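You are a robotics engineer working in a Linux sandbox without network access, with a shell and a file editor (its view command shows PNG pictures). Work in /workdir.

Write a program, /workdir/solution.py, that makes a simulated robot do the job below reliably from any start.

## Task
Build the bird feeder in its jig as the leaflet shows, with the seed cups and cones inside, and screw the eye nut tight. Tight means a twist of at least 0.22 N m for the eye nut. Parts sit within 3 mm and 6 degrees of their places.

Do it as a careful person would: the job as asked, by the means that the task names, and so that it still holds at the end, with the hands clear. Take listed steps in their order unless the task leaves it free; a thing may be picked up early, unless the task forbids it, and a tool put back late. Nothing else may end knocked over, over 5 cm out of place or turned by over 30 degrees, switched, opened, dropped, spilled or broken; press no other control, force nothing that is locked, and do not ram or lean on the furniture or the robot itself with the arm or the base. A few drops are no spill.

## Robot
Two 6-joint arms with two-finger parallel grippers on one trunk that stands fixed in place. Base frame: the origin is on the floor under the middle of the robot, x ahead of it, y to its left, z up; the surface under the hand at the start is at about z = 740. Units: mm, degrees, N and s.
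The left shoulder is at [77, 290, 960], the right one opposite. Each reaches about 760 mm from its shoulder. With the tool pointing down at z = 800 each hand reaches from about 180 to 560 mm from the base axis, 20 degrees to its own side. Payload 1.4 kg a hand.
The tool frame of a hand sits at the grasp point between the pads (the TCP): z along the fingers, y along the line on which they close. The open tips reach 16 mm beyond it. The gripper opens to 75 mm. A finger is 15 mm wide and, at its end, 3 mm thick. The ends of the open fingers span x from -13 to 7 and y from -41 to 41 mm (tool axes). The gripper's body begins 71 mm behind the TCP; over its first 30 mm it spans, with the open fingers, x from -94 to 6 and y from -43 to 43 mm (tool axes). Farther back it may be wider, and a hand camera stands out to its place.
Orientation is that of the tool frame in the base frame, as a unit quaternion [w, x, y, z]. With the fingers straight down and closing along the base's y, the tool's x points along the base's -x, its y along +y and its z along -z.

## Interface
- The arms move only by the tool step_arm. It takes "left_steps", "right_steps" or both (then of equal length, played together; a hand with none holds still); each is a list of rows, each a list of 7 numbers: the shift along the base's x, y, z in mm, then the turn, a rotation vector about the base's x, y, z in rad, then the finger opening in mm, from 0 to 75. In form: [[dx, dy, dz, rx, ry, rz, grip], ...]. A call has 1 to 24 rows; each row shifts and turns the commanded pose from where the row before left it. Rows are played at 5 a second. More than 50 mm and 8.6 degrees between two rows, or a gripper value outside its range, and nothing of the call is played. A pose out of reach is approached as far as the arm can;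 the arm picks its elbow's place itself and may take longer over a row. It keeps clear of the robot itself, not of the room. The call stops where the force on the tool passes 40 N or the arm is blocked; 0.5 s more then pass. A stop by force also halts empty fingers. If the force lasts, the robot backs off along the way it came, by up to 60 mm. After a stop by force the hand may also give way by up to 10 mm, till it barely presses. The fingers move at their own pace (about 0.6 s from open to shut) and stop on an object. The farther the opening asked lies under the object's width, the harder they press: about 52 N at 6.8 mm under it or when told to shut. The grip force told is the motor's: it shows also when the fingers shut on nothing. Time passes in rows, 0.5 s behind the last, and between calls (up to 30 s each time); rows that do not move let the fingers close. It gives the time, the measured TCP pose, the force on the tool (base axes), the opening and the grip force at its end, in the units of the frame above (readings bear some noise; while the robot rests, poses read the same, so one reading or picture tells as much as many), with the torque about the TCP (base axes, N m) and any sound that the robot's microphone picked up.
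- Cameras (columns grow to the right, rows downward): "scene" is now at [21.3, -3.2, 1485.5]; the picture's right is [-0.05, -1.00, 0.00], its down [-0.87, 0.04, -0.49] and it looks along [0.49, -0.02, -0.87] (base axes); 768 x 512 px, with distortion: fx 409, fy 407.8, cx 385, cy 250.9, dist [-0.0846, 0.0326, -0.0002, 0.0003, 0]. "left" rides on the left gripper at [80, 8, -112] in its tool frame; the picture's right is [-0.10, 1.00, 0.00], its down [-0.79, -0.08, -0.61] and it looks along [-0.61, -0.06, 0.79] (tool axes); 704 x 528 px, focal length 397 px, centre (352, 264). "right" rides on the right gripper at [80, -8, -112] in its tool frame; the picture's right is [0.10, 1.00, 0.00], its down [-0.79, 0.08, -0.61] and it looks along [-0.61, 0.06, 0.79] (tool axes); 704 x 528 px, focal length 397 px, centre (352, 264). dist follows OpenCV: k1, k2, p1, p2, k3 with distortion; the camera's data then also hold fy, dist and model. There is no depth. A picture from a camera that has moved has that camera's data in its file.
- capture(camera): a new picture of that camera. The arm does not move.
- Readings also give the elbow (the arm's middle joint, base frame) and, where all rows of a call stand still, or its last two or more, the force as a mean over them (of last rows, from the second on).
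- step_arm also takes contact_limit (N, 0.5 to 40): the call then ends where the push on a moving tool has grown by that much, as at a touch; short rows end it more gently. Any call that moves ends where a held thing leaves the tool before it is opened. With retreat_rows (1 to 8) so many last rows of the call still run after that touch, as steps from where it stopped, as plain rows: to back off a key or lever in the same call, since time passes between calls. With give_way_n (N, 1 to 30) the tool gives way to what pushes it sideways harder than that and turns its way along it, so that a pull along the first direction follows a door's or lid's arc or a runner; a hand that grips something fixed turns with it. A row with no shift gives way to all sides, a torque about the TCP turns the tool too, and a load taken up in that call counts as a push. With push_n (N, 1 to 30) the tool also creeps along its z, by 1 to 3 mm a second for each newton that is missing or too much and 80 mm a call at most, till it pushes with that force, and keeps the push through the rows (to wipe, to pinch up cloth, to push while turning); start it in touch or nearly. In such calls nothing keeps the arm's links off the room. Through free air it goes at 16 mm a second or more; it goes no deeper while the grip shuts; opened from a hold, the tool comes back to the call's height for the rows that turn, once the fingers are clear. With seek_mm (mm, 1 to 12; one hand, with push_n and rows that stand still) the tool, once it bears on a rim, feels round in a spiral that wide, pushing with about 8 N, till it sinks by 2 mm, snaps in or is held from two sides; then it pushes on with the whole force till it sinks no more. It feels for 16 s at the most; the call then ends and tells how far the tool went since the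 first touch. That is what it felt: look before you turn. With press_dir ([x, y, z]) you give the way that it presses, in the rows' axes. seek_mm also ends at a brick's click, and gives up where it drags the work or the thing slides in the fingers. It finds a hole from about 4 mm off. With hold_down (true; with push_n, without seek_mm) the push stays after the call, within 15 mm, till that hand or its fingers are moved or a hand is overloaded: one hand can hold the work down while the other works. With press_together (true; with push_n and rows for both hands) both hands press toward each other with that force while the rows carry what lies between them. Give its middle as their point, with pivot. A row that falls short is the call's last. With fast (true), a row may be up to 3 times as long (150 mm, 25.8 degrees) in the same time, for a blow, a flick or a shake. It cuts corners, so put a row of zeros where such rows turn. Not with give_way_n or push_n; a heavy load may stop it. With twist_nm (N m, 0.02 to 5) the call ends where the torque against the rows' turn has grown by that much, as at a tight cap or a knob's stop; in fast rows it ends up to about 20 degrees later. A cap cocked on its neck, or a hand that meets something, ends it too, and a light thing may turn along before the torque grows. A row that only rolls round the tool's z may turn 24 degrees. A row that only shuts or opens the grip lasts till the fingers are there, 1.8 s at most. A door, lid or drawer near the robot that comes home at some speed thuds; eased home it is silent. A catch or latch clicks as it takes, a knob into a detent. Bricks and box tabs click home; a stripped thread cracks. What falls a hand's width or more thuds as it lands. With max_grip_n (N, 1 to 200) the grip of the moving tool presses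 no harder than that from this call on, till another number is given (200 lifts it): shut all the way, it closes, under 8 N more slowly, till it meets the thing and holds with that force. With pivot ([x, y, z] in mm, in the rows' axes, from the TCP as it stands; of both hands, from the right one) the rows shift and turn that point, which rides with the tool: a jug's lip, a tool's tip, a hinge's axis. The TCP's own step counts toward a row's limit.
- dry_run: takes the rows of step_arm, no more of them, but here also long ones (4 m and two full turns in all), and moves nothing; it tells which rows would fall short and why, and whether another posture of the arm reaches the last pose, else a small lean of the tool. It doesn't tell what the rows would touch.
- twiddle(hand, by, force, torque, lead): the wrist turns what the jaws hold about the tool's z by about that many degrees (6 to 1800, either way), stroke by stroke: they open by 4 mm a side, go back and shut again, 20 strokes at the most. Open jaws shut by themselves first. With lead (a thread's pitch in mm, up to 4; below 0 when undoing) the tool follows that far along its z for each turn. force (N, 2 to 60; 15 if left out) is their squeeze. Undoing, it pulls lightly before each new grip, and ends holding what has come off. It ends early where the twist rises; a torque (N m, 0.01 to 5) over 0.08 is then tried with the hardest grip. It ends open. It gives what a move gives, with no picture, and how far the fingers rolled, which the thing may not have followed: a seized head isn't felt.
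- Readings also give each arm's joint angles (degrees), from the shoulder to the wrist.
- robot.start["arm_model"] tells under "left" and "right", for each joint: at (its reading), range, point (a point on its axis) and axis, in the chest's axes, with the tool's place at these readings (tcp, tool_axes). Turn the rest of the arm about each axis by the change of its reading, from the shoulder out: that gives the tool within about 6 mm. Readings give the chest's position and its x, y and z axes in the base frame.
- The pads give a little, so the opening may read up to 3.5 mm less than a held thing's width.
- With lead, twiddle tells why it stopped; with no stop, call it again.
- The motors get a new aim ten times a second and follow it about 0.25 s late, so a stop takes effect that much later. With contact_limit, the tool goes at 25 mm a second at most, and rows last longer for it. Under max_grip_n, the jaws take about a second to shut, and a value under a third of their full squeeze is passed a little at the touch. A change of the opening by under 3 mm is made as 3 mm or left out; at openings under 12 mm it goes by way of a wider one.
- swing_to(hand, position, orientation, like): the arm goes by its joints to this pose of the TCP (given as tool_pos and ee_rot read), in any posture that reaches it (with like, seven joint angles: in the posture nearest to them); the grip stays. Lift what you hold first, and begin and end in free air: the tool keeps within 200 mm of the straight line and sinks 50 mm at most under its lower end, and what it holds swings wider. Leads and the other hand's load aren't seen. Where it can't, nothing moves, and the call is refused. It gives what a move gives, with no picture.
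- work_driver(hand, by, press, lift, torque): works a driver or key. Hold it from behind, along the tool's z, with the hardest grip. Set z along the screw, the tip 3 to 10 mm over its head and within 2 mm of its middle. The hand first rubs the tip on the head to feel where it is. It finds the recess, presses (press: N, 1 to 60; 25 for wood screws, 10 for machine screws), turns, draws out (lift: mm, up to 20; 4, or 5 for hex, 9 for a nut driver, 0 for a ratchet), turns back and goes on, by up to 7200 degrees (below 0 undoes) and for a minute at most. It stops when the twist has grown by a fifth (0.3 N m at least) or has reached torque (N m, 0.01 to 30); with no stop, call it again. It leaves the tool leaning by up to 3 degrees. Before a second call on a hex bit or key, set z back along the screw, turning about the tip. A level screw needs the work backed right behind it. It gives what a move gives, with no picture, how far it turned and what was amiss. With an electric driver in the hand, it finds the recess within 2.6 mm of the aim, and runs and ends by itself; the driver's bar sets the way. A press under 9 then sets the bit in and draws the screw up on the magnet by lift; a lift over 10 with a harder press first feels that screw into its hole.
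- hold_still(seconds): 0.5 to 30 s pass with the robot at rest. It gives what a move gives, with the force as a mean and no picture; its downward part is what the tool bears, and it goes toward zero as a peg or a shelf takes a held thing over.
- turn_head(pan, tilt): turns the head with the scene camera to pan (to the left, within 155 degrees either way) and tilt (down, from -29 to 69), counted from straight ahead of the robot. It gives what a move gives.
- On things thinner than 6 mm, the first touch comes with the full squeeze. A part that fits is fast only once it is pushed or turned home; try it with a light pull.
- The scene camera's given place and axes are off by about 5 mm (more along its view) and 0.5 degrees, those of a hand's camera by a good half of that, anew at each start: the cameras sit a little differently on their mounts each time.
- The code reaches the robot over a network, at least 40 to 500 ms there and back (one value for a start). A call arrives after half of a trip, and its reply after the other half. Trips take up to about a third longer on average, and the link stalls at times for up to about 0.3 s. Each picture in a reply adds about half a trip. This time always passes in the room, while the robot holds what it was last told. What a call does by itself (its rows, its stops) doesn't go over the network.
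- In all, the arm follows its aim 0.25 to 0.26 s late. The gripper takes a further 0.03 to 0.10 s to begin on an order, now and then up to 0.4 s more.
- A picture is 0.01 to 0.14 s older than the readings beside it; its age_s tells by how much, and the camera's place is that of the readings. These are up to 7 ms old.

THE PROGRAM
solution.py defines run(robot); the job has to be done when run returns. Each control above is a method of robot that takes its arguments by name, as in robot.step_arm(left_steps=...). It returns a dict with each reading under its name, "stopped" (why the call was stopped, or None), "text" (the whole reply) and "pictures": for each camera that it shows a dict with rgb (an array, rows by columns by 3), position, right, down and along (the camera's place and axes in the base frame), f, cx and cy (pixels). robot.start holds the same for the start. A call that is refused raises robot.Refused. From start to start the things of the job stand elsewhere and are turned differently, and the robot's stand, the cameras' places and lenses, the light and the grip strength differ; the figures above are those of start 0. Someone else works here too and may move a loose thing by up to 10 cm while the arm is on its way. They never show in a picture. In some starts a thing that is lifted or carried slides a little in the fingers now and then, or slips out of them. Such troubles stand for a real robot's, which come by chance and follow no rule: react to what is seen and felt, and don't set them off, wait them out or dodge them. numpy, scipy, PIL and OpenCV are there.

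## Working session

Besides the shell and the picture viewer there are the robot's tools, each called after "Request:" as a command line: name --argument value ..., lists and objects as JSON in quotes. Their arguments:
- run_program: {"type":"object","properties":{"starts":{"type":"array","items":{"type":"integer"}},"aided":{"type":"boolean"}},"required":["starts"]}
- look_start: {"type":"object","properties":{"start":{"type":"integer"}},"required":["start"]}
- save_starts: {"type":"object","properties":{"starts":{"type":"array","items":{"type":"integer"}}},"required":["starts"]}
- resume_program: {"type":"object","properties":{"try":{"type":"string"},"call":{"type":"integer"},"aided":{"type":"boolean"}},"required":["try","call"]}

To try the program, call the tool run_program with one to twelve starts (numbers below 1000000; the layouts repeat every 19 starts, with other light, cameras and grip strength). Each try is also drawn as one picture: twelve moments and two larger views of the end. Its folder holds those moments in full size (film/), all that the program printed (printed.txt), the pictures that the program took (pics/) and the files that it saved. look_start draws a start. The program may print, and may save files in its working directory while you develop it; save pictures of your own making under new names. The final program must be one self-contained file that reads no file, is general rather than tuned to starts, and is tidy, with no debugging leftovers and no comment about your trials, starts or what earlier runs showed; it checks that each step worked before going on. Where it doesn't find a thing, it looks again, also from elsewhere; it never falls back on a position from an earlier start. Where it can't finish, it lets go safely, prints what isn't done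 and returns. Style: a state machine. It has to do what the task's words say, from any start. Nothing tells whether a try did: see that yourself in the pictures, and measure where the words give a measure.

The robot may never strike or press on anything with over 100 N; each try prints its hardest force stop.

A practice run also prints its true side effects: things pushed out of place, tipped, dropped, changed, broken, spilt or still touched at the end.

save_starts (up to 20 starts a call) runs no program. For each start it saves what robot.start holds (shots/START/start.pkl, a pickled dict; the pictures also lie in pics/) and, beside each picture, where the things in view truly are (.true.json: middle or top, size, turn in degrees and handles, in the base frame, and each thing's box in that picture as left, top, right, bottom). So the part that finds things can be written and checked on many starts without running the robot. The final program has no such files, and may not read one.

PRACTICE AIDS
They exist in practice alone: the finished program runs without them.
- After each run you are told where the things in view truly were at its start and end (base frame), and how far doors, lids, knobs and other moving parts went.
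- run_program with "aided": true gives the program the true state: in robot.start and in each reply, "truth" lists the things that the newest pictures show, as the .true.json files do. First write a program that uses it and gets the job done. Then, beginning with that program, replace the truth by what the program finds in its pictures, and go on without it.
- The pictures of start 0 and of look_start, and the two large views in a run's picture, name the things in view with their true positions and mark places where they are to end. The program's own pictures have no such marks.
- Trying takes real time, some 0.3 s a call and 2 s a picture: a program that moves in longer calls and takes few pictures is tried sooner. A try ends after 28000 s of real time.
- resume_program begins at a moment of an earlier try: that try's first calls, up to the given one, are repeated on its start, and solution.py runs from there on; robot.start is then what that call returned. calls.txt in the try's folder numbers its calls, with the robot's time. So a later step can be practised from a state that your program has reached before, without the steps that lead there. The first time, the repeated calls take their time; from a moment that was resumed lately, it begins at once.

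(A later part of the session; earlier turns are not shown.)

View /workdir/runs/019_start38/film.png

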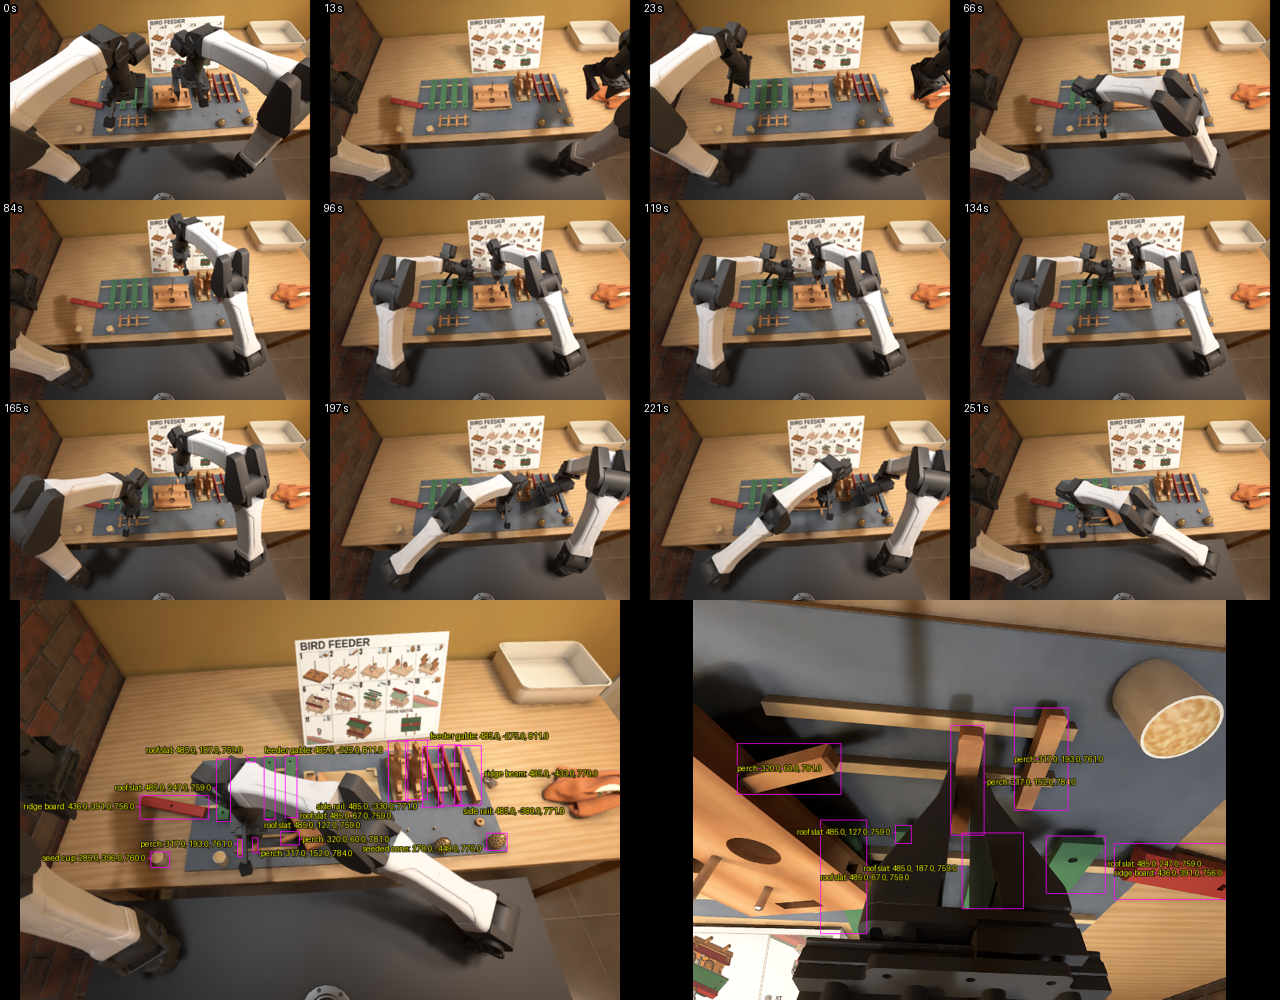

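```bash
cd /workdir && ls -la src dev runs | head -120 && wc -l src/*.py
```

```text
dev:
total 268
drwxr-xr-x  2 agent agent  4096 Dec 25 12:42 .
drwxr-xr-x 10 agent agent  4096 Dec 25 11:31 ..
-rw-r--r--  1 agent agent   388 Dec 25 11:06 all.py
-rw-r--r--  1 agent agent  3295 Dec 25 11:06 ba.py
-rw-r--r--  1 agent agent  1716 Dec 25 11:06 base0.py
-rw-r--r--  1 agent agent  1346 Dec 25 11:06 base1.py
-rw-r--r--  1 agent agent   794 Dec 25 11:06 cam.py
-rw-r--r--  1 agent agent  1262 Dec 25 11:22 fake.py
-rw-r--r--  1 agent agent   473 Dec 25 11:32 finger.pkl
-rw-r--r--  1 agent agent  2525 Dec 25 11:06 fitpar.py
-rw-r--r--  1 agent agent 13354 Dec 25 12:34 found_a.pkl
-rw-r--r--  1 agent agent 12036 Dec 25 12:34 found_b.pkl
-rw-r--r--  1 agent agent  3170 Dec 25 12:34 hook.py
-rw-r--r--  1 agent agent   643 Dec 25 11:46 jl.py
-rw-r--r--  1 agent agent  1411 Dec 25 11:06 kin.py
-rw-r--r--  1 agent agent   750 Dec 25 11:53 ks.py
-rwxr-xr-x  1 agent agent   212 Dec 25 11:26 mk.sh
-rw-r--r--  1 agent agent  3994 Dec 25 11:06 model.py
-rw-r--r--  1 agent agent   824 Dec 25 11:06 mos.py
-rw-r--r--  1 agent agent  2299 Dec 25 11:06 p1.py
-rw-r--r--  1 agent agent  1056 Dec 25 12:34 p2.py
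-rw-r--r--  1 agent agent  1170 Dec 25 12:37 p3.py
-rw-r--r--  1 agent agent  7681 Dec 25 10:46 par5.pkl
-rw-r--r--  1 agent agent  5627 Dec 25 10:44 poses5.pkl
-rw-r--r--  1 agent agent   598 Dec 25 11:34 sv.py
-rw-r--r--  1 agent agent   823 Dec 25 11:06 t1.py
-rw-r--r--  1 agent agent   594 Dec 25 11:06 t10.py
-rw-r--r--  1 agent agent   839 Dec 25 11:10 t11.py
-rw-r--r--  1 agent agent   413 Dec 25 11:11 t12.py
-rw-r--r--  1 agent agent   575 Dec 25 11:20 t13.py
-rw-r--r--  1 agent agent   762 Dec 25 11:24 t14.py
-rw-r--r--  1 agent agent   747 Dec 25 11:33 t15.py
-rw-r--r--  1 agent agent  3475 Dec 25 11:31 t16.py
-rw-r--r--  1 agent agent  1969 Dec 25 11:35 t17.py
-rw-r--r--  1 agent agent  1130 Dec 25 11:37 t18.py
-rw-r--r--  1 agent agent  1195 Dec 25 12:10 t19.py
-rw-r--r--  1 agent agent  1049 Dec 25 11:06 t2.py
-rw-r--r--  1 agent agent  1256 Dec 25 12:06 t20.py
-rw-r--r--  1 agent agent  3059 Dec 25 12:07 t21.py
-rw-r--r--  1 agent agent  1093 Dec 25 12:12 t22.py
-rw-r--r--  1 agent agent  1203 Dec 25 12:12 t23.py
-rw-r--r--  1 agent agent   738 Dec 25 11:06 t3.py
-rw-r--r--  1 agent agent  1515 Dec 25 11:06 t4.py
-rw-r--r--  1 agent agent  1598 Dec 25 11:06 t5.py
-rw-r--r--  1 agent agent  2204 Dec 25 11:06 t6.py
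-rw-r--r--  1 agent agent   852 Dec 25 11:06 t7.py
-rw-r--r--  1 agent agent  2045 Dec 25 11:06 t8.py
-rw-r--r--  1 agent agent   652 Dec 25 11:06 t9.py
-rw-r--r--  1 agent agent  1383 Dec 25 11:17 viz.py
-rw-r--r--  1 agent agent   875 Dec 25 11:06 x1.py
-rw-r--r--  1 agent agent  1738 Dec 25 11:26 x2.py
-rw-r--r--  1 agent agent   683 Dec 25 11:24 x3.py
-rw-r--r--  1 agent agent  6017 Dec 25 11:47 x4.py
-rw-r--r--  1 agent agent  1384 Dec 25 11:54 x5.py
-rw-r--r--  1 agent agent  2004 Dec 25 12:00 x6.py
-rw-r--r--  1 agent agent   766 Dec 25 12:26 x7.py
-rw-r--r--  1 agent agent   342 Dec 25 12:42 x8.py
-rw-r--r--  1 agent agent  1493 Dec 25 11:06 xb.py
-rw-r--r--  1 agent agent  1037 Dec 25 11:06 zoom.py

runs:
total 160
drwxr-xr-x 40 agent agent 4096 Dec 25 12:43 .
drwxr-xr-x 10 agent agent 4096 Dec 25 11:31 ..
drwxr-xr-x  3 agent agent 4096 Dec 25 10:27 002_start1
drwxr-xr-x  4 agent agent 4096 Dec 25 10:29 003_start3
drwxr-xr-x  4 agent agent 4096 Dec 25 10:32 004_start7
drwxr-xr-x  4 agent agent 4096 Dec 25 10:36 005_start7
drwxr-xr-x  4 agent agent 4096 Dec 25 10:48 006_start3
drwxr-xr-x  4 agent agent 4096 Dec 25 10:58 007_start3
drwxr-xr-x  4 agent agent 4096 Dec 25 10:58 007_start8
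drwxr-xr-x  4 agent agent 4096 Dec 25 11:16 008_start16
drwxr-xr-x  4 agent agent 4096 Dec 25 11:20 009_start16
drwxr-xr-x  4 agent agent 4096 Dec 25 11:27 011_start19
drwxr-xr-x  4 agent agent 4096 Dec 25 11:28 012_start20
drwxr-xr-x  4 agent agent 4096 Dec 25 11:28 012_start21
drwxr-xr-x  4 agent agent 4096 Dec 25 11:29 012_start22
drwxr-xr-x  4 agent agent 4096 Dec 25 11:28 012_start23
drwxr-xr-x  4 agent agent 4096 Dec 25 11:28 012_start24
drwxr-xr-x  4 agent agent 4096 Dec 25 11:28 012_start25
drwxr-xr-x  4 agent agent 4096 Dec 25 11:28 012_start26
drwxr-xr-x  4 agent agent 4096 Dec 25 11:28 012_start27
drwxr-xr-x  4 agent agent 4096 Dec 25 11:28 012_start28
drwxr-xr-x  4 agent agent 4096 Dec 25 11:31 013_start29
drwxr-xr-x  4 agent agent 4096 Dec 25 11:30 013_start30
drwxr-xr-x  4 agent agent 4096 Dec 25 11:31 013_start31
drwxr-xr-x  4 agent agent 4096 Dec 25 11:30 013_start32
drwxr-xr-x  4 agent agent 4096 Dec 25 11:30 013_start33
drwxr-xr-x  4 agent agent 4096 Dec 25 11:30 013_start34
drwxr-xr-x  4 agent agent 4096 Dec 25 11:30 013_start35
drwxr-xr-x  4 agent agent 4096 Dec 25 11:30 013_start36
drwxr-xr-x  4 agent agent 4096 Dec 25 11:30 013_start37
drwxr-xr-x  4 agent agent 4096 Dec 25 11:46 014_start41
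drwxr-xr-x  4 agent agent 4096 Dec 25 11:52 015_start41
drwxr-xr-x  4 agent agent 4096 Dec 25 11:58 016_start41
drwxr-xr-x  4 agent agent 4096 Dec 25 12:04 017_start41
drwxr-xr-x  4 agent agent 4096 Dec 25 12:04 017_start45
drwxr-xr-x  4 agent agent 4096 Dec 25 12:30 018_start41
drwxr-xr-x  4 agent agent 4096 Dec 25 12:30 018_start45
drwxr-xr-x  4 agent agent 4096 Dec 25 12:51 019_start38
drwxr-xr-x  4 agent agent 4096 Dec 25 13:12 019_start50
drwxr-xr-x  4 agent agent 4096 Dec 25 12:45 019_start56

src:
total 124
drwxr-xr-x  2 agent agent  4096 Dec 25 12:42 .
drwxr-xr-x 10 agent agent  4096 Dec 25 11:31 ..
-rw-r--r--  1 agent agent  2320 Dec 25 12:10 a_head.py
-rw-r--r--  1 agent agent  7932 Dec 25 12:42 b_shapes.py
-rw-r--r--  1 agent agent  5028 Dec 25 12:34 c_arm.py
-rw-r--r--  1 agent agent 10046 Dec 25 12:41 d_kit.py
-rw-r--r--  1 agent agent  7881 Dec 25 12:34 e_drive.py
-rw-r--r--  1 agent agent 12602 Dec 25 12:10 f_vision.py
-rw-r--r--  1 agent agent 13315 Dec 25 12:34 g_find.py
-rw-r--r--  1 agent agent 11947 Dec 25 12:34 g_world.py
-rw-r--r--  1 agent agent 12028 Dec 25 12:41 h_plan.py
-rw-r--r--  1 agent agent 11792 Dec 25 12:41 i_hands.py
-rw-r--r--  1 agent agent  5657 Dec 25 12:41 j_build.py
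    91 src/a_head.py
   159 src/b_shapes.py
   108 src/c_arm.py
   179 src/d_kit.py
   168 src/e_drive.py
   243 src/f_vision.py
   228 src/g_find.py
   226 src/g_world.py
   241 src/h_plan.py
   244 src/i_hands.py
   132 src/j_build.py
  2019 total
```

```bash
cd /workdir && cat src/a_head.py src/b_shapes.py src/c_arm.py src/d_kit.py
```

```text
"""Builds the bird feeder in its jig, step by step as the leaflet shows."""
import copy
import heapq
import itertools
from dataclasses import dataclass
from functools import cached_property, lru_cache

import cv2
import numpy as np
from scipy.sparse.csgraph import dijkstra
from scipy.spatial import ConvexHull, cKDTree
from scipy.spatial.transform import Rotation

HANDS = ("left", "right")
X, Y, Z = np.eye(3)
RNG = np.random.default_rng(1)
SPHERE = Rotation.random(120, random_state=1).apply(Z)


# ---------------------------------------------------------------- poses (4 x 4, mm)

def unit(v):
    return v / np.maximum(np.linalg.norm(v, axis=-1, keepdims=True), 1e-9)


def rotation(vector):
    return cv2.Rodrigues(np.asarray(vector, float))[0]


def rotation_vector(matrix):
    return Rotation.from_matrix(matrix).as_rotvec()


def frame(position=(0, 0, 0), axes=None):
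    pose = np.eye(4)
    pose[:3, 3] = position
    if axes is not None:
        pose[:3, :3] = axes
    return pose


def shift(x=0.0, y=0.0, z=0.0):
    return frame((x, y, z))


def turn(axis, degrees):
    return frame(axes=rotation(axis * np.radians(degrees)))


def inverse(pose):
    return frame(-pose[:3, :3].T @ pose[:3, 3], pose[:3, :3].T)


def apply(pose, points):
    return points @ pose[:3, :3].T + pose[:3, 3]


def moved(pose, offset):
    return frame(pose[:3, 3] + offset, pose[:3, :3])


def nudged(pose, twist):
    """The pose shifted by twist[:3] and turned by twist[3:] about its own origin (base axes)."""
    return frame(pose[:3, 3] + twist[:3], rotation(twist[3:]) @ pose[:3, :3])


def twist_between(start, end):
    return np.r_[end[:3, 3] - start[:3, 3], rotation_vector(end[:3, :3] @ start[:3, :3].T)]


def gap(a, b):
    """Distance (mm) and angle (degrees) between two poses."""
    twist = twist_between(a, b)
    return np.linalg.norm(twist[:3]), np.degrees(np.linalg.norm(twist[3:]))


def spread(mm, degrees):
    """Covariance of a twist."""
    return np.diag(np.r_[np.ones(3) * mm, np.radians(np.ones(3) * degrees)] ** 2)


def skew(v):
    return np.array([[0, -v[2], v[1]], [v[2], 0, -v[0]], [-v[1], v[0], 0]])


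def lever(offset):
    """Maps a twist about one point to the same motion about a point that far off."""
    matrix = np.eye(6)
    matrix[:3, 3:] = -skew(offset)
    return matrix


# ---------------------------------------------------------------- solids

class Convex:
    """The convex hull of some points, with its face planes and edges."""

    def __init__(self, points):
        hull = ConvexHull(np.asarray(points, float))
        self.corners = hull.points[hull.vertices]
        planes = np.unique(hull.equations.round(6), axis=0)
        self.normals, self.offsets = planes[:, :3], planes[:, 3]
        self.centre = (self.corners.min(0) + self.corners.max(0)) / 2
        self.radius = np.linalg.norm(self.corners - self.centre, axis=1).max()
        self.triangles = hull.points[hull.simplices]
        self.edges = []
        for i, neighbours in enumerate(hull.neighbors):
            for k, j in enumerate(neighbours):
                first, second = hull.equations[i, :3], hull.equations[j, :3]
                if j > i and first @ second < 0.9999:
                    self.edges.append((*np.delete(self.triangles[i], k, 0), first, second))

    def span(self, origin, rays):
        """Where the rays enter and leave."""
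        slope = rays @ self.normals.T + 1e-12
        reach = -(self.normals @ origin + self.offsets) / slope
        return np.where(slope < 0, reach, -np.inf).max(1), np.where(slope > 0, reach, np.inf).min(1)


def box(xs, ys, zs):
    return Convex(list(itertools.product(xs, ys, zs)))


def slab(outline, half):
    """An outline in x and z, with a thickness along y."""
    return Convex([(x, y, z) for x, z in outline for y in (-half, half)])


def lathe(profile, pose=np.eye(4), sides=24):
    """A solid of revolution about z, from (radius, height) pairs."""
    angles = np.arange(sides) * 2 * np.pi / sides
    return Convex(apply(pose, np.array([(r * np.cos(a), r * np.sin(a), z) for r, z in profile for a in angles])))


def rod(radius, zs, pose=np.eye(4), sides=16):
    return lathe([(radius, z) for z in zs], pose, sides)


def hoop(radius, wire, height):
    """The pieces of a ring that stands in the plane of x and z."""
    cuts = [[(np.cos(a) * (radius + wire * np.cos(b)), wire * np.sin(b), height + np.sin(a) * (radius + wire * np.cos(b)))
             for b in np.arange(14) * np.pi / 7] for a in np.arange(19) * np.pi / 9]
    return [Convex(a + b) for a, b in zip(cuts, cuts[1:])]


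def both(half):
    return -half, half


class Shape:
    """A union of convex pieces, each given as (solid, cuts taken out of it...)."""

    def __init__(self, *pieces, spacing=1.5):
        self.pieces = [piece if isinstance(piece, tuple) else (piece,) for piece in pieces]
        self.corners = np.vstack([piece[0].corners for piece in self.pieces])
        self.centre = (self.corners.min(0) + self.corners.max(0)) / 2
        self.radius = np.linalg.norm(self.corners - self.centre, axis=1).max()
        self.spacing = spacing
        self._outline = self._skin = None
        solids = [solid for piece in self.pieces for solid in piece]
        self.faces = max(len(solid.offsets) for solid in solids)
        self.planes = np.float32([np.resize(np.c_[solid.normals, solid.offsets], (self.faces, 4)) for solid in solids]) \
            .transpose(1, 0, 2).reshape(-1, 4)
        self.first_solids = np.cumsum([0] + [len(piece) for piece in self.pieces[:-1]])
        self.is_cut = np.array([[k > 0] for piece in self.pieces for k in range(len(piece))])

    def distance(self, points):
        """How far each point is outside the shape, at the least."""
        if len(points) > 3000:
            return np.concatenate([self.distance(some) for some in np.array_split(points, len(points) // 2000 + 1)])
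        heights = self.planes[:, :3] @ points.T.astype(np.float32) + self.planes[:, 3:]
        distances = heights.reshape(self.faces, len(self.is_cut), len(points)).max(0)
        if len(self.is_cut) > len(self.pieces):
            distances = np.maximum.reduceat(np.where(self.is_cut, 1e-3 - distances, distances), self.first_solids)
        return distances.min(0)

    def cast(self, origin, rays):
        """How far each unit ray goes before it meets the shape."""
        depth = np.full(len(rays), np.inf)
        for solid, *cuts in self.pieces:
            near = rays_near(origin, rays, solid.centre, solid.radius)
            if not len(near):
                continue
            enter, leave = solid.span(origin, rays[near])
            hit = leave > np.maximum(enter, 0)
            near, enter, leave = near[hit], enter[hit], leave[hit]
            spans = [cut.span(origin, rays[near]) for cut in cuts]
            for start, end in spans * 2:
                enter = np.where((start - 0.01 < enter) & (enter < end), end, enter)
            depth[near] = np.minimum(depth[near], np.where(enter < leave - 0.01, enter, np.inf))
        return depth

    @property
    def outline(self):
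        """Points along the edges: place, tangent, way out, two face normals, whether round, length."""
        if self._outline is None:
            rows = []
            for piece in self.pieces:
                for solid in piece:
                    for a, b, first, second in solid.edges:
                        smooth = first @ second > 0.88
                        if smooth and solid is not piece[0]:
                            continue
                        length = np.linalg.norm(b - a)
                        count = int(length / self.spacing + 0.77) or 1
                        rows += [[*(a + (b - a) * (k + 0.5) / count), *((b - a) / length), *first, *second,
                                  smooth, length / count] for k in range(count)]
            rows = np.array(rows)
            place, tangent, first, second = (rows[:, k:k + 3] for k in (0, 3, 6, 9))
            smooth = rows[:, 12] > 0
            angles = (np.arange(24)[:, None, None] + 0.37) * np.pi / 12
            around = np.cos(angles) * first + np.sin(angles) * np.cross(tangent, first)
            outside = self.distance((place + 0.2 * around).reshape(-1, 3)).reshape(24, -1) > 0
            share = outside.sum(0)
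            keep = np.where(smooth, abs(share - 12) <= 3, (share % 24 > 0) & (abs(share - 12) > 1))
            out = unit((around * outside[..., None]).sum(0))
            first, second = (normal * np.sign((normal * out).sum(1, keepdims=True) + 1e-9) for normal in (first, second))
            self._outline = [column[keep] for column in (place, tangent, out, first, second, smooth, rows[:, 13],
                                                         (np.arange(len(rows)) * 0.6180339887) % 1)]
        return self._outline

    @cached_property
    def wire(self):
        """Points along the edges of the uncut pieces, some 15 mm apart."""
        points = np.vstack([np.linspace(a, b, int(np.linalg.norm(b - a) / 15) + 2)
                            for piece in self.pieces for a, b, *_ in piece[0].edges])
        return np.unique(points.round(3), axis=0)

    @property
    def skin(self):
        """Points all over the surface, a few mm apart."""
        if self._skin is None:
            points = [self.outline[0]]
            for piece in self.pieces:
                for a, b, c in piece[0].triangles:
                    count = int(np.linalg.norm(np.cross(b - a, c - a)) / (4 * self.spacing ** 2))
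                    weights = (np.arange(count)[:, None] * (0.7548776662, 0.5698402910) + 0.5) % 1
                    weights = np.where(weights.sum(1, keepdims=True) > 1, 1 - weights, weights)
                    points.append(a + weights @ np.array([b - a, c - a]))
            points = np.vstack(points)
            points = points[abs(self.distance(points)) < 0.1]
            self._skin = points[np.unique((points / (2 * self.spacing)).round(), axis=0, return_index=True)[1]]
        return self._skin


def rays_near(origin, rays, centre, radius):
    offset = centre - origin
    square = offset @ offset - radius ** 2
    return np.arange(len(rays)) if square <= 0 else np.flatnonzero(rays @ offset > np.sqrt(square))



# ---------------------------------------------------------------- the arms' geometry

UPPER_ARM, FOREARM, FOREARM_BEND, WRIST_LINK = 264.0, 252.24, 13.76, 74.0
TCP_FROM_WRIST = np.array([44.0, 0.0, 166.3])
LOWEST = np.array([-140.0, -80.0, 23.0, -85.0, 8.0, -114.0])
HIGHEST = np.array([165.0, 110.0, 165.0, 85.0, 172.0, 114.0])
SIDE = {"left": -1, "right": 1}
AJAR = 14


def arm_base(hand):
    return np.array([60.0, -300.0 * SIDE[hand], 960.1])


def joint_frames(hand, q):
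    """The frame behind each joint, and last that of the tool."""
    side = SIDE[hand]
    steps = (frame(arm_base(hand)) @ turn(Z, side * q[0]),
             shift(20) @ turn(Y, q[1]),
             shift(z=UPPER_ARM) @ turn(Y, q[2] - FOREARM_BEND),
             shift(z=FOREARM) @ turn(Y, q[3] + FOREARM_BEND),
             shift(z=WRIST_LINK) @ turn(X, side * (q[4] - 90)),
             turn(Z, side * q[5]),
             frame(TCP_FROM_WRIST))
    return np.array(list(itertools.accumulate(steps, np.matmul)))


def tool_pose(hand, q):
    return joint_frames(hand, q)[-1]


def jacobian(hand, q):
    """The tool's twist for one degree of each joint."""
    frames = joint_frames(hand, q)
    axes = frames[range(6), :3, (2, 1, 1, 1, 0, 2)] * np.array([SIDE[hand], 1, 1, 1, SIDE[hand], SIDE[hand]])[:, None]
    return np.vstack([np.cross(axes, frames[6, :3, 3] - frames[:6, :3, 3]).T, axes.T]) * np.pi / 180


def joints_for(hand, poses):
    """The joint angles that give these tool poses; beyond its reach the elbow's angle runs out of range."""
    side, axes = SIDE[hand], poses[..., :3, :3]
    wrist = poses[..., :3, 3] - axes @ TCP_FROM_WRIST - arm_base(hand)
    yaw = np.arctan2(wrist[..., 1], wrist[..., 0])
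    cos, sin = np.cos(yaw)[..., None], np.sin(yaw)[..., None]
    ahead, across = cos * axes[..., 0, :] + sin * axes[..., 1, :], cos * axes[..., 1, :] - sin * axes[..., 0, :]
    pitch = np.arctan2(ahead[..., 2], axes[..., 2, 2]) % (2 * np.pi)
    out = np.hypot(wrist[..., 0], wrist[..., 1]) - 20 - WRIST_LINK * np.sin(pitch)
    up = wrist[..., 2] - WRIST_LINK * np.cos(pitch)
    fold = (out ** 2 + up ** 2 - UPPER_ARM ** 2 - FOREARM ** 2) / (2 * UPPER_ARM * FOREARM)
    elbow = np.arccos(fold.clip(-1, 1))
    shoulder = np.arctan2(out, up) - np.arctan2(FOREARM * np.sin(elbow), UPPER_ARM + FOREARM * np.cos(elbow))
    q = np.degrees(np.stack([side * yaw, shoulder, elbow, pitch - shoulder - elbow,
                             -side * np.arcsin(across[..., 2].clip(-1, 1)),
                             side * np.arctan2(across[..., 0], across[..., 1])], -1))
    q[..., 2] -= 100 * np.maximum(fold - 1, 0)
    return q + (0, 0, FOREARM_BEND, -FOREARM_BEND, 90, 0)


def slack(q):
    """Degrees to the nearest joint limit."""
    return np.minimum(q - LOWEST, HIGHEST - q).min(-1)


def read_pose(reply, hand):
    return frame(reply[hand + "_tool_pos"], Rotation.from_quat(np.roll(reply[hand + "_ee_rot"], -1)).as_matrix())


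def picture_pose(picture):
    axes = Rotation.from_matrix(np.array([picture[k] for k in ("right", "down", "along")]).T).as_matrix()
    return frame(picture["position"], axes)


FINGER = ((16.1, -2.7, 5.1, 0.1, 2.6), (14.1, -6.0, 5.6, 0, 3.0), (-2.1, -20.9, 5.7, 0.2, 5.8), (-11.9, -30.0, 5.8, 0.9, 7.6),
          (-26.0, -42.2, 5.8, 1.7, 13.4), (-34.5, -52.9, 5.9, 2.8, 19.5), (-44.2, -66.6, 5.9, 4.6, 28.6))


def finger(sign, opening):
    """The pieces of one finger, from its cross-sections: z, back, front, inner face, outer face."""
    return [Convex([(x, sign * (opening / 2 + y), z) for z, back, front, *faces in pair for x in (back, front) for y in faces])
            for pair in zip(FINGER, FINGER[1:])]


PALM = [box((-97, 9), both(48), (-104, -68)), box((-94, 6), both(45), (-68, -56)), rod(32, (-200, -104), shift(-44), 10)]
HAND_CAMERA = [box((-20, 66), both(16), (-130, -108)), box((60, 100), both(26), (-138, -98))]


@lru_cache(None)
def gripper(opening, camera=True):
    ends = [box(xs, sign * (opening / 2 + np.array(ys)), zs) for sign in (-1, 1)
            for xs, ys, zs in (((-9.5, 6), (0, 3), (4, 16)), ((-91, 6), (4.6, 30), (-56, -44)))]
    return Shape(*finger(-1, opening), *finger(1, opening), *ends, *PALM, *HAND_CAMERA * camera, spacing=3)


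BALLS = ([(1, (0, 0, z), 45) for z in (90, 150, 210)] + [(2, (0, 0, 0), 60)]
         + [(2, (-58 * (1 - k), 0, 14 + 238 * k), 44) for k in np.linspace(0, 1, 7)]
         + [(3, (0, 0, 50), 42), (3, (-55, 0, WRIST_LINK), 42), (4, (0, 0, 0), 40)])
BALL_LINKS, BALL_PLACES, BALL_RADII = (np.array(column) for column in zip(*BALLS))
ROBOT_STAND, ROUND_STAND = (
    Shape(box((-70, 162 + pad), both(412 + pad), (868 - pad, 895 + pad)), rod(45 + pad, (895, 1560), shift(-40)),
          *[rod(50 + pad, (895, 1010), shift(*arm_base(hand)[:2])) for hand in HANDS]) for pad in (0, 12))


def ball_centres(hand, q):
    """The middles of the balls that stand for the arm's links."""
    frames = joint_frames(hand, q)[BALL_LINKS]
    return np.einsum("nij,nj->ni", frames[:, :3, :3], BALL_PLACES) + frames[:, :3, 3]


# ---------------------------------------------------------------- the kit; its origin is the middle of the base's top

TABLE_HEIGHT = 740.0
MAT_TOP, TABLE_TOP, ROD_TOP, ROOF_PITCH = -30.0, -38.0, 146.7, 22.0
SIGNS = (-1, 1)


def roof(x):
    return 107.0 - abs(x) * np.tan(np.radians(ROOF_PITCH))


def on_roof(x):
    return shift(x, 0, roof(x)) @ turn(Y, np.sign(x) * ROOF_PITCH)


def mirrored(*outline):
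    return [(sign * x, z) for sign in SIGNS for x, z in outline]


BASE = Shape(
    (box(both(70.1), both(95.1), (-20, 0)),
     *[box(both(20.2), (s * 71.8, s * 84.2), (-18, 0)) for s in SIGNS],
     *[rod(15.3, (-15, 0), shift(s * 32), 32) for s in SIGNS],
     *[box((s * 45, s * 70.1), (t * 39.8, t * 50.2), (-15.1, -4.7)) for s in SIGNS for t in SIGNS]),
    rod(2.9, (0, ROD_TOP)), *[rod(2.9, (0, 15.7), shift(0, s * 45)) for s in SIGNS])
JIG_AND_RACKS = Shape(
    box(both(78.2), both(103.1), (MAT_TOP, -20)),
    *[(box((s * 50.2, s * 78.2), (t * 75.1, t * 103.1), (-20, -12)),
       box((s * 50.2, s * 70.1), (t * 75.1, t * 95.1), (-20, -12))) for s in SIGNS for t in SIGNS],
    box((-35.3, 115.3), (-215.8, -134.2), (MAT_TOP, -14)),
    *[box((x - 5, x + 5), (122, 400), (MAT_TOP, -22)) for x in (-15, 95)],
    *[box((x - 3.9, x + 3.9), (125, 284.6), (MAT_TOP, -22)) for x in (-145.5, -110.5)],
    *[box((x - 8, x + 8), (-375, -235), (MAT_TOP, -20)) for x in (0, 80)],
    *[box((x - 8, x + 8), (y + t * 3.5, y + t * 9.7), (-20, -11)) for x in (0, 80) for y in (-255, -305) for t in SIGNS],
    *[rod(2.5, (MAT_TOP, -16), shift(-115, y)) for y in (-160.3, -230.3)])
MAT = Shape(box((-190, 149.7), both(409.7), (TABLE_TOP, MAT_TOP)), spacing=4)
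TABLE = Shape(box((-220, 500), both(900), (TABLE_TOP - 100, TABLE_TOP)))
LEAFLET = Shape(box((165, 400), (-330, 330), (TABLE_TOP, 40)), box((200, 400), (-330, 330), (40, 130)),
                box((240, 400), (-330, 330), (130, 260)))

TURNED = [turn(Z, angle) for angle in (0, 180)]
ROUND = [turn(Z, angle) for angle in range(0, 360, 15)]


def pinches(points, width, cost=0.0, axes=np.eye(4), depths=(0, 6, 10)):
    """Places where the pads can take a part, closing along y of the given axes."""
    return [(shift(*point) @ axes, width, cost + 0.02 * abs(point[0]), depths) for point in points]


@dataclass(eq=False)
class Kind:
    """One kind of part: its shape, the turns that leave it alike, how it can be held and how it can lie."""
    name: str
    shape: Shape
    twins: list
    pinches: list
    rests: list
    tones: tuple
    squeeze: float = 200

    @property
    def long(self):
        return self.shape.radius > 50

    @cached_property
    def template(self):
        """A few points on the edges (place, direction, face normals, whether round), and a few inside."""
        place, tangent, _, first, second, smooth, length, _ = self.shape.outline
        chosen = RNG.choice(len(place), 130, p=length / length.sum())
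        direction = np.where(smooth[:, None], unit(first + second), tangent)
        inner = RNG.uniform(self.shape.corners.min(0), self.shape.corners.max(0), (600, 3))
        inner = inner[self.shape.distance(inner) < -1.5][:24]
        return *[column[chosen].astype(np.float32) for column in (place, direction, first, second)], smooth[chosen], inner

    @cached_property
    def grasps(self):
        """Poses of the tool in the part's frame, with the width held and how poor the hold is."""
        found = []
        for pinch, width, cost, depths in self.pinches:
            for depth, lean, flip in itertools.product(depths, range(0, 360, 10), TURNED):
                pose = pinch @ turn(Y, lean) @ flip @ shift(2.5 - 0.2 * depth, 0, -depth)
                if gripper(width + 2).distance(apply(inverse(pose), self.shape.skin)).min() > 0:
                    found.append((pose, width, cost + 0.1 * depth))
        return [np.array(column) for column in zip(*found)]


# Tones: red over green and green over blue (as logarithms, less those of the mat), and how busy the texture is,
# each as a mean and a spread.
WOOD = (((0.37, 0.44, 0.05), (0.06, 0.06, 0.1)),)
RED = (((0.97, 0.2, 0.03), (0.15, 0.1, 0.1)),)
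GREEN = (((-0.37, 0.35, 0.03), (0.1, 0.08, 0.1)),)
SEEDS = (((0.28, 0.5, 0.11), (0.06, 0.08, 0.05)),)
PAPER = (((0.13, 0.19, 0.03), (0.06, 0.08, 0.04)), ((0.21, 0.41, 0.035), (0.04, 0.06, 0.02)))
STEEL = (((0.08, 0.1, 0.15), (0.1, 0.12, 0.08)), ((0.19, 0.24, 0.07), (0.05, 0.06, 0.06)))
BACKGROUND = (((0.26, 0.39, 0.01), (0.035, 0.04, 0.02)), ((0, 0, 0.01), (0.04, 0.05, 0.02)))

ACROSS = turn(X, 90)
PERCH = Kind("perch", Shape(box(both(33), both(5), both(5))),
             [turn(X, angle) @ end for angle in range(0, 360, 90) for end in TURNED],
             pinches([(x, 0, 0) for x in (5, 12, 18, 24)], 10, depths=(6, 10)), [np.eye(4)], WOOD)
CUP = Kind("seed cup", Shape(rod(15.1, (0, 36), sides=24), spacing=1), ROUND,
           pinches([(0, 0, z) for z in (22, 28)], 30, depths=(3, 8)), [np.eye(4), turn(Y, 90)], PAPER, 25)
CONE = Kind("cone", Shape(lathe([(13.5, 0), (17.5, 7), (19, 17), (18.2, 29), (15, 41), (10, 50), (4, 54)]), spacing=1), ROUND,
            pinches([(0, 0, 20)], 37, depths=(2, 6)), [np.eye(4), turn(Y, 100)], SEEDS, 25)
GABLE = Kind("gable", Shape(
    (box(both(72), both(6), (0, 24.4)), *[box((s * 58.5, s * 65.7), both(6), (11, 24.4)) for s in SIGNS]),
    box(both(20), both(6), (-16, 0)),
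    *[slab(mirrored(*pair), 6) for pair in (((58.5, 24.4), (39.9, 29.2)), ((39.9, 29.2), (32, 43.3)),
                                            ((32, 43.3), (35.9, 59.4)))],
    (slab(mirrored((35.9, 59.4), (56, 73.7), (56, roof(56)), (7.7, roof(7.7))), 6), box(both(7.7), both(6), (85.2, 104))),
    *[rod(2.9, (0, 9.1), on_roof(s * x)) for s in SIGNS for x in (19.4, 50)]), TURNED,
    pinches([(0, 0, 72), (0, 0, 55), (24, 0, 80), (42, 0, 78), (20, 0, 45), (45, 0, 13)], 12, depths=(0, 6))
    + pinches([(0, 0, -8)], 40, 2, turn(Z, 90), (6, 10)), [ACROSS], WOOD)
RAIL = Kind("side rail", Shape((box(both(94), both(3), both(13)),
                                *[box((s * 71.2, s * 85), both(3), (-13, -4.4)) for s in SIGNS])), TURNED,
            pinches([(x, 0, 4) for x in (0, 15, 28, 42, 56)], 6) + pinches([(x, 0, 0) for x in (0, 50)], 26, 2, ACROSS, (10, 13)),
            [ACROSS, np.eye(4), turn(X, 180)], RED)
BEAM = Kind("ridge beam", Shape((box(both(94), both(7), both(12)), box(both(3.5), both(3.5), both(12)),
                                 *[box((s * 71.3, s * 84.8), both(7), (-12, -6.4)) for s in SIGNS])), TURNED,
            pinches([(x, 0, 3) for x in (0, 16, 30, 44, 58)], 14) + pinches([(x, 0, 0) for x in (0, 25, 50)], 24, 2, ACROSS, (6, 10)),
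            [np.eye(4), ACROSS, turn(X, 180)], WOOD)
SLAT = Kind("roof slat", Shape((box(both(100), both(16), both(3.5)), *[rod(3.5, both(3.5), shift(s * 78)) for s in SIGNS])),
            [end @ face for end in TURNED for face in (np.eye(4), turn(X, 180))],
            pinches([(x, 0, 0) for x in (0, 20, 38, 55)], 32, depths=(8, 11, 13, 14.3)), [np.eye(4)], GREEN)
BOARD = Kind("ridge board", Shape((Convex([(x, y, z) for x in both(100) for y, z in mirrored((15, 0), (15, 12), (12, 15))]),
                                   Convex([(x, y, z) for x in both(100) for y, z in mirrored((15, 0), (0, 6))]),
                                   box(both(3.6), both(3.6), (0, 15)))), TURNED,
             pinches([(x, 0, 6) for x in (0, 18, 36, 54, 72)], 30, depths=(7, 10, 12)), [np.eye(4), turn(X, 180), ACROSS], RED)
BEAD = Kind("spacer", Shape((rod(11.1, both(5.1), sides=24), rod(3.4, both(5.1))), spacing=1),
            [spin @ face for spin in ROUND for face in (np.eye(4), turn(X, 180))],
            pinches([(0, 0, 0)], 22, depths=(8, 11, 13)), [np.eye(4), ACROSS], WOOD)
NUT = Kind("eye nut", Shape((rod(10.5, (0, 14.2), sides=24), rod(3.6, (0, 8))), *hoop(12.5, 3.4, 28.7), spacing=1), TURNED,
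           pinches([(0, 0, 38)], 7, depths=(2,)) + pinches([(0, 0, 28.7)], 32, 1, turn(Z, 90), (8, 12))
           + [pinch for angle in range(0, 180, 30) for pinch in pinches([(0, 0, 7)], 21, 0, turn(Z, angle), (8, 11))],
           [np.eye(4), turn(X, 104.5)], STEEL)

RACKED = ([(PERCH, shift(-127.7, 142 + 42 * k, -17), 0) for k in range(4)]
          + [(SLAT, shift(40, 142 + 60 * k, -18.5), 0) for k in range(4)]
          + [(GABLE, shift(40, y, -14), 16) for y in (-150, -200)]
          + [(RAIL, shift(40, y, -7), 9) for y in (-255, -305)])
LOOSE = (CUP, CUP, CONE, CONE, BEAM, BOARD, BEAD, NUT)


@dataclass(eq=False)
class Seat:
    """A part's place in the feeder, and the way it goes in.

    The gates are the distances short of home at which something has to enter; the nose is the point that enters first,
    or the middle of two that lie the reach to either side. It may be let go at one of the stops, rolled by one of the rolls.
    """
    kind: Kind
    pose: np.ndarray
    way: np.ndarray
    gates: tuple
    nose: tuple
    reach: float = 0.0
    stops: tuple = (0,)
    rolls: tuple = (0,)

    @property
    def travel(self):
        return self.gates[0]


ALONG = turn(Z, 90)
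LEAFLET_STEPS = (
    [Seat(PERCH, shift(s * 81, t * 45, -10), -s * X, (22,), (-s * 33, 0, 0)) for s in (1, -1) for t in SIGNS],
    [Seat(CUP, shift(s * 32, 0, -15), -Z, (15,), (0, 0, 0), stops=(0, 7)) for s in (1, -1)],
    [Seat(CONE, shift(0, s * 45), -Z, (15.7,), (0, 0, 0)) for s in SIGNS],
    [Seat(GABLE, shift(0, s * 78), -Z, (16,), (0, 0, -16), 20) for s in (1, -1)],
    [Seat(RAIL, shift(s * 62.1, 0, 15.4) @ ALONG, -Z, (13.4,), (0, 0, -4.4), 78, (0, 4)) for s in (1, -1)],
    [Seat(BEAM, shift(0, 0, 91.6) @ ALONG, -Z, (67.1, 24.3, 5.6), (0, 0, -12), 78, (0, 15))],
    [Seat(SLAT, on_roof(x) @ shift(z=3.5) @ ALONG, -on_roof(x)[:3, 2], (9.1,), (0, 0, -3.5), 78, (0, 3.5, 6.2),
          (0, 6, 11) if x > 0 else (0,)) for x in (50, 19.4, -19.4, -50)],
    [Seat(BOARD, shift(0, 0, 108.5) @ ALONG, -Z, (32.2,), (0, 0, 6), stops=(0, 8))],
    [Seat(BEAD, shift(0, 0, 128.5), -Z, (23.2,), (0, 0, -5.1), stops=(0, 6, 12))],
    [Seat(NUT, shift(0, 0, ROD_TOP - 2), -Z, (2,), (0, 0, 0))])
```

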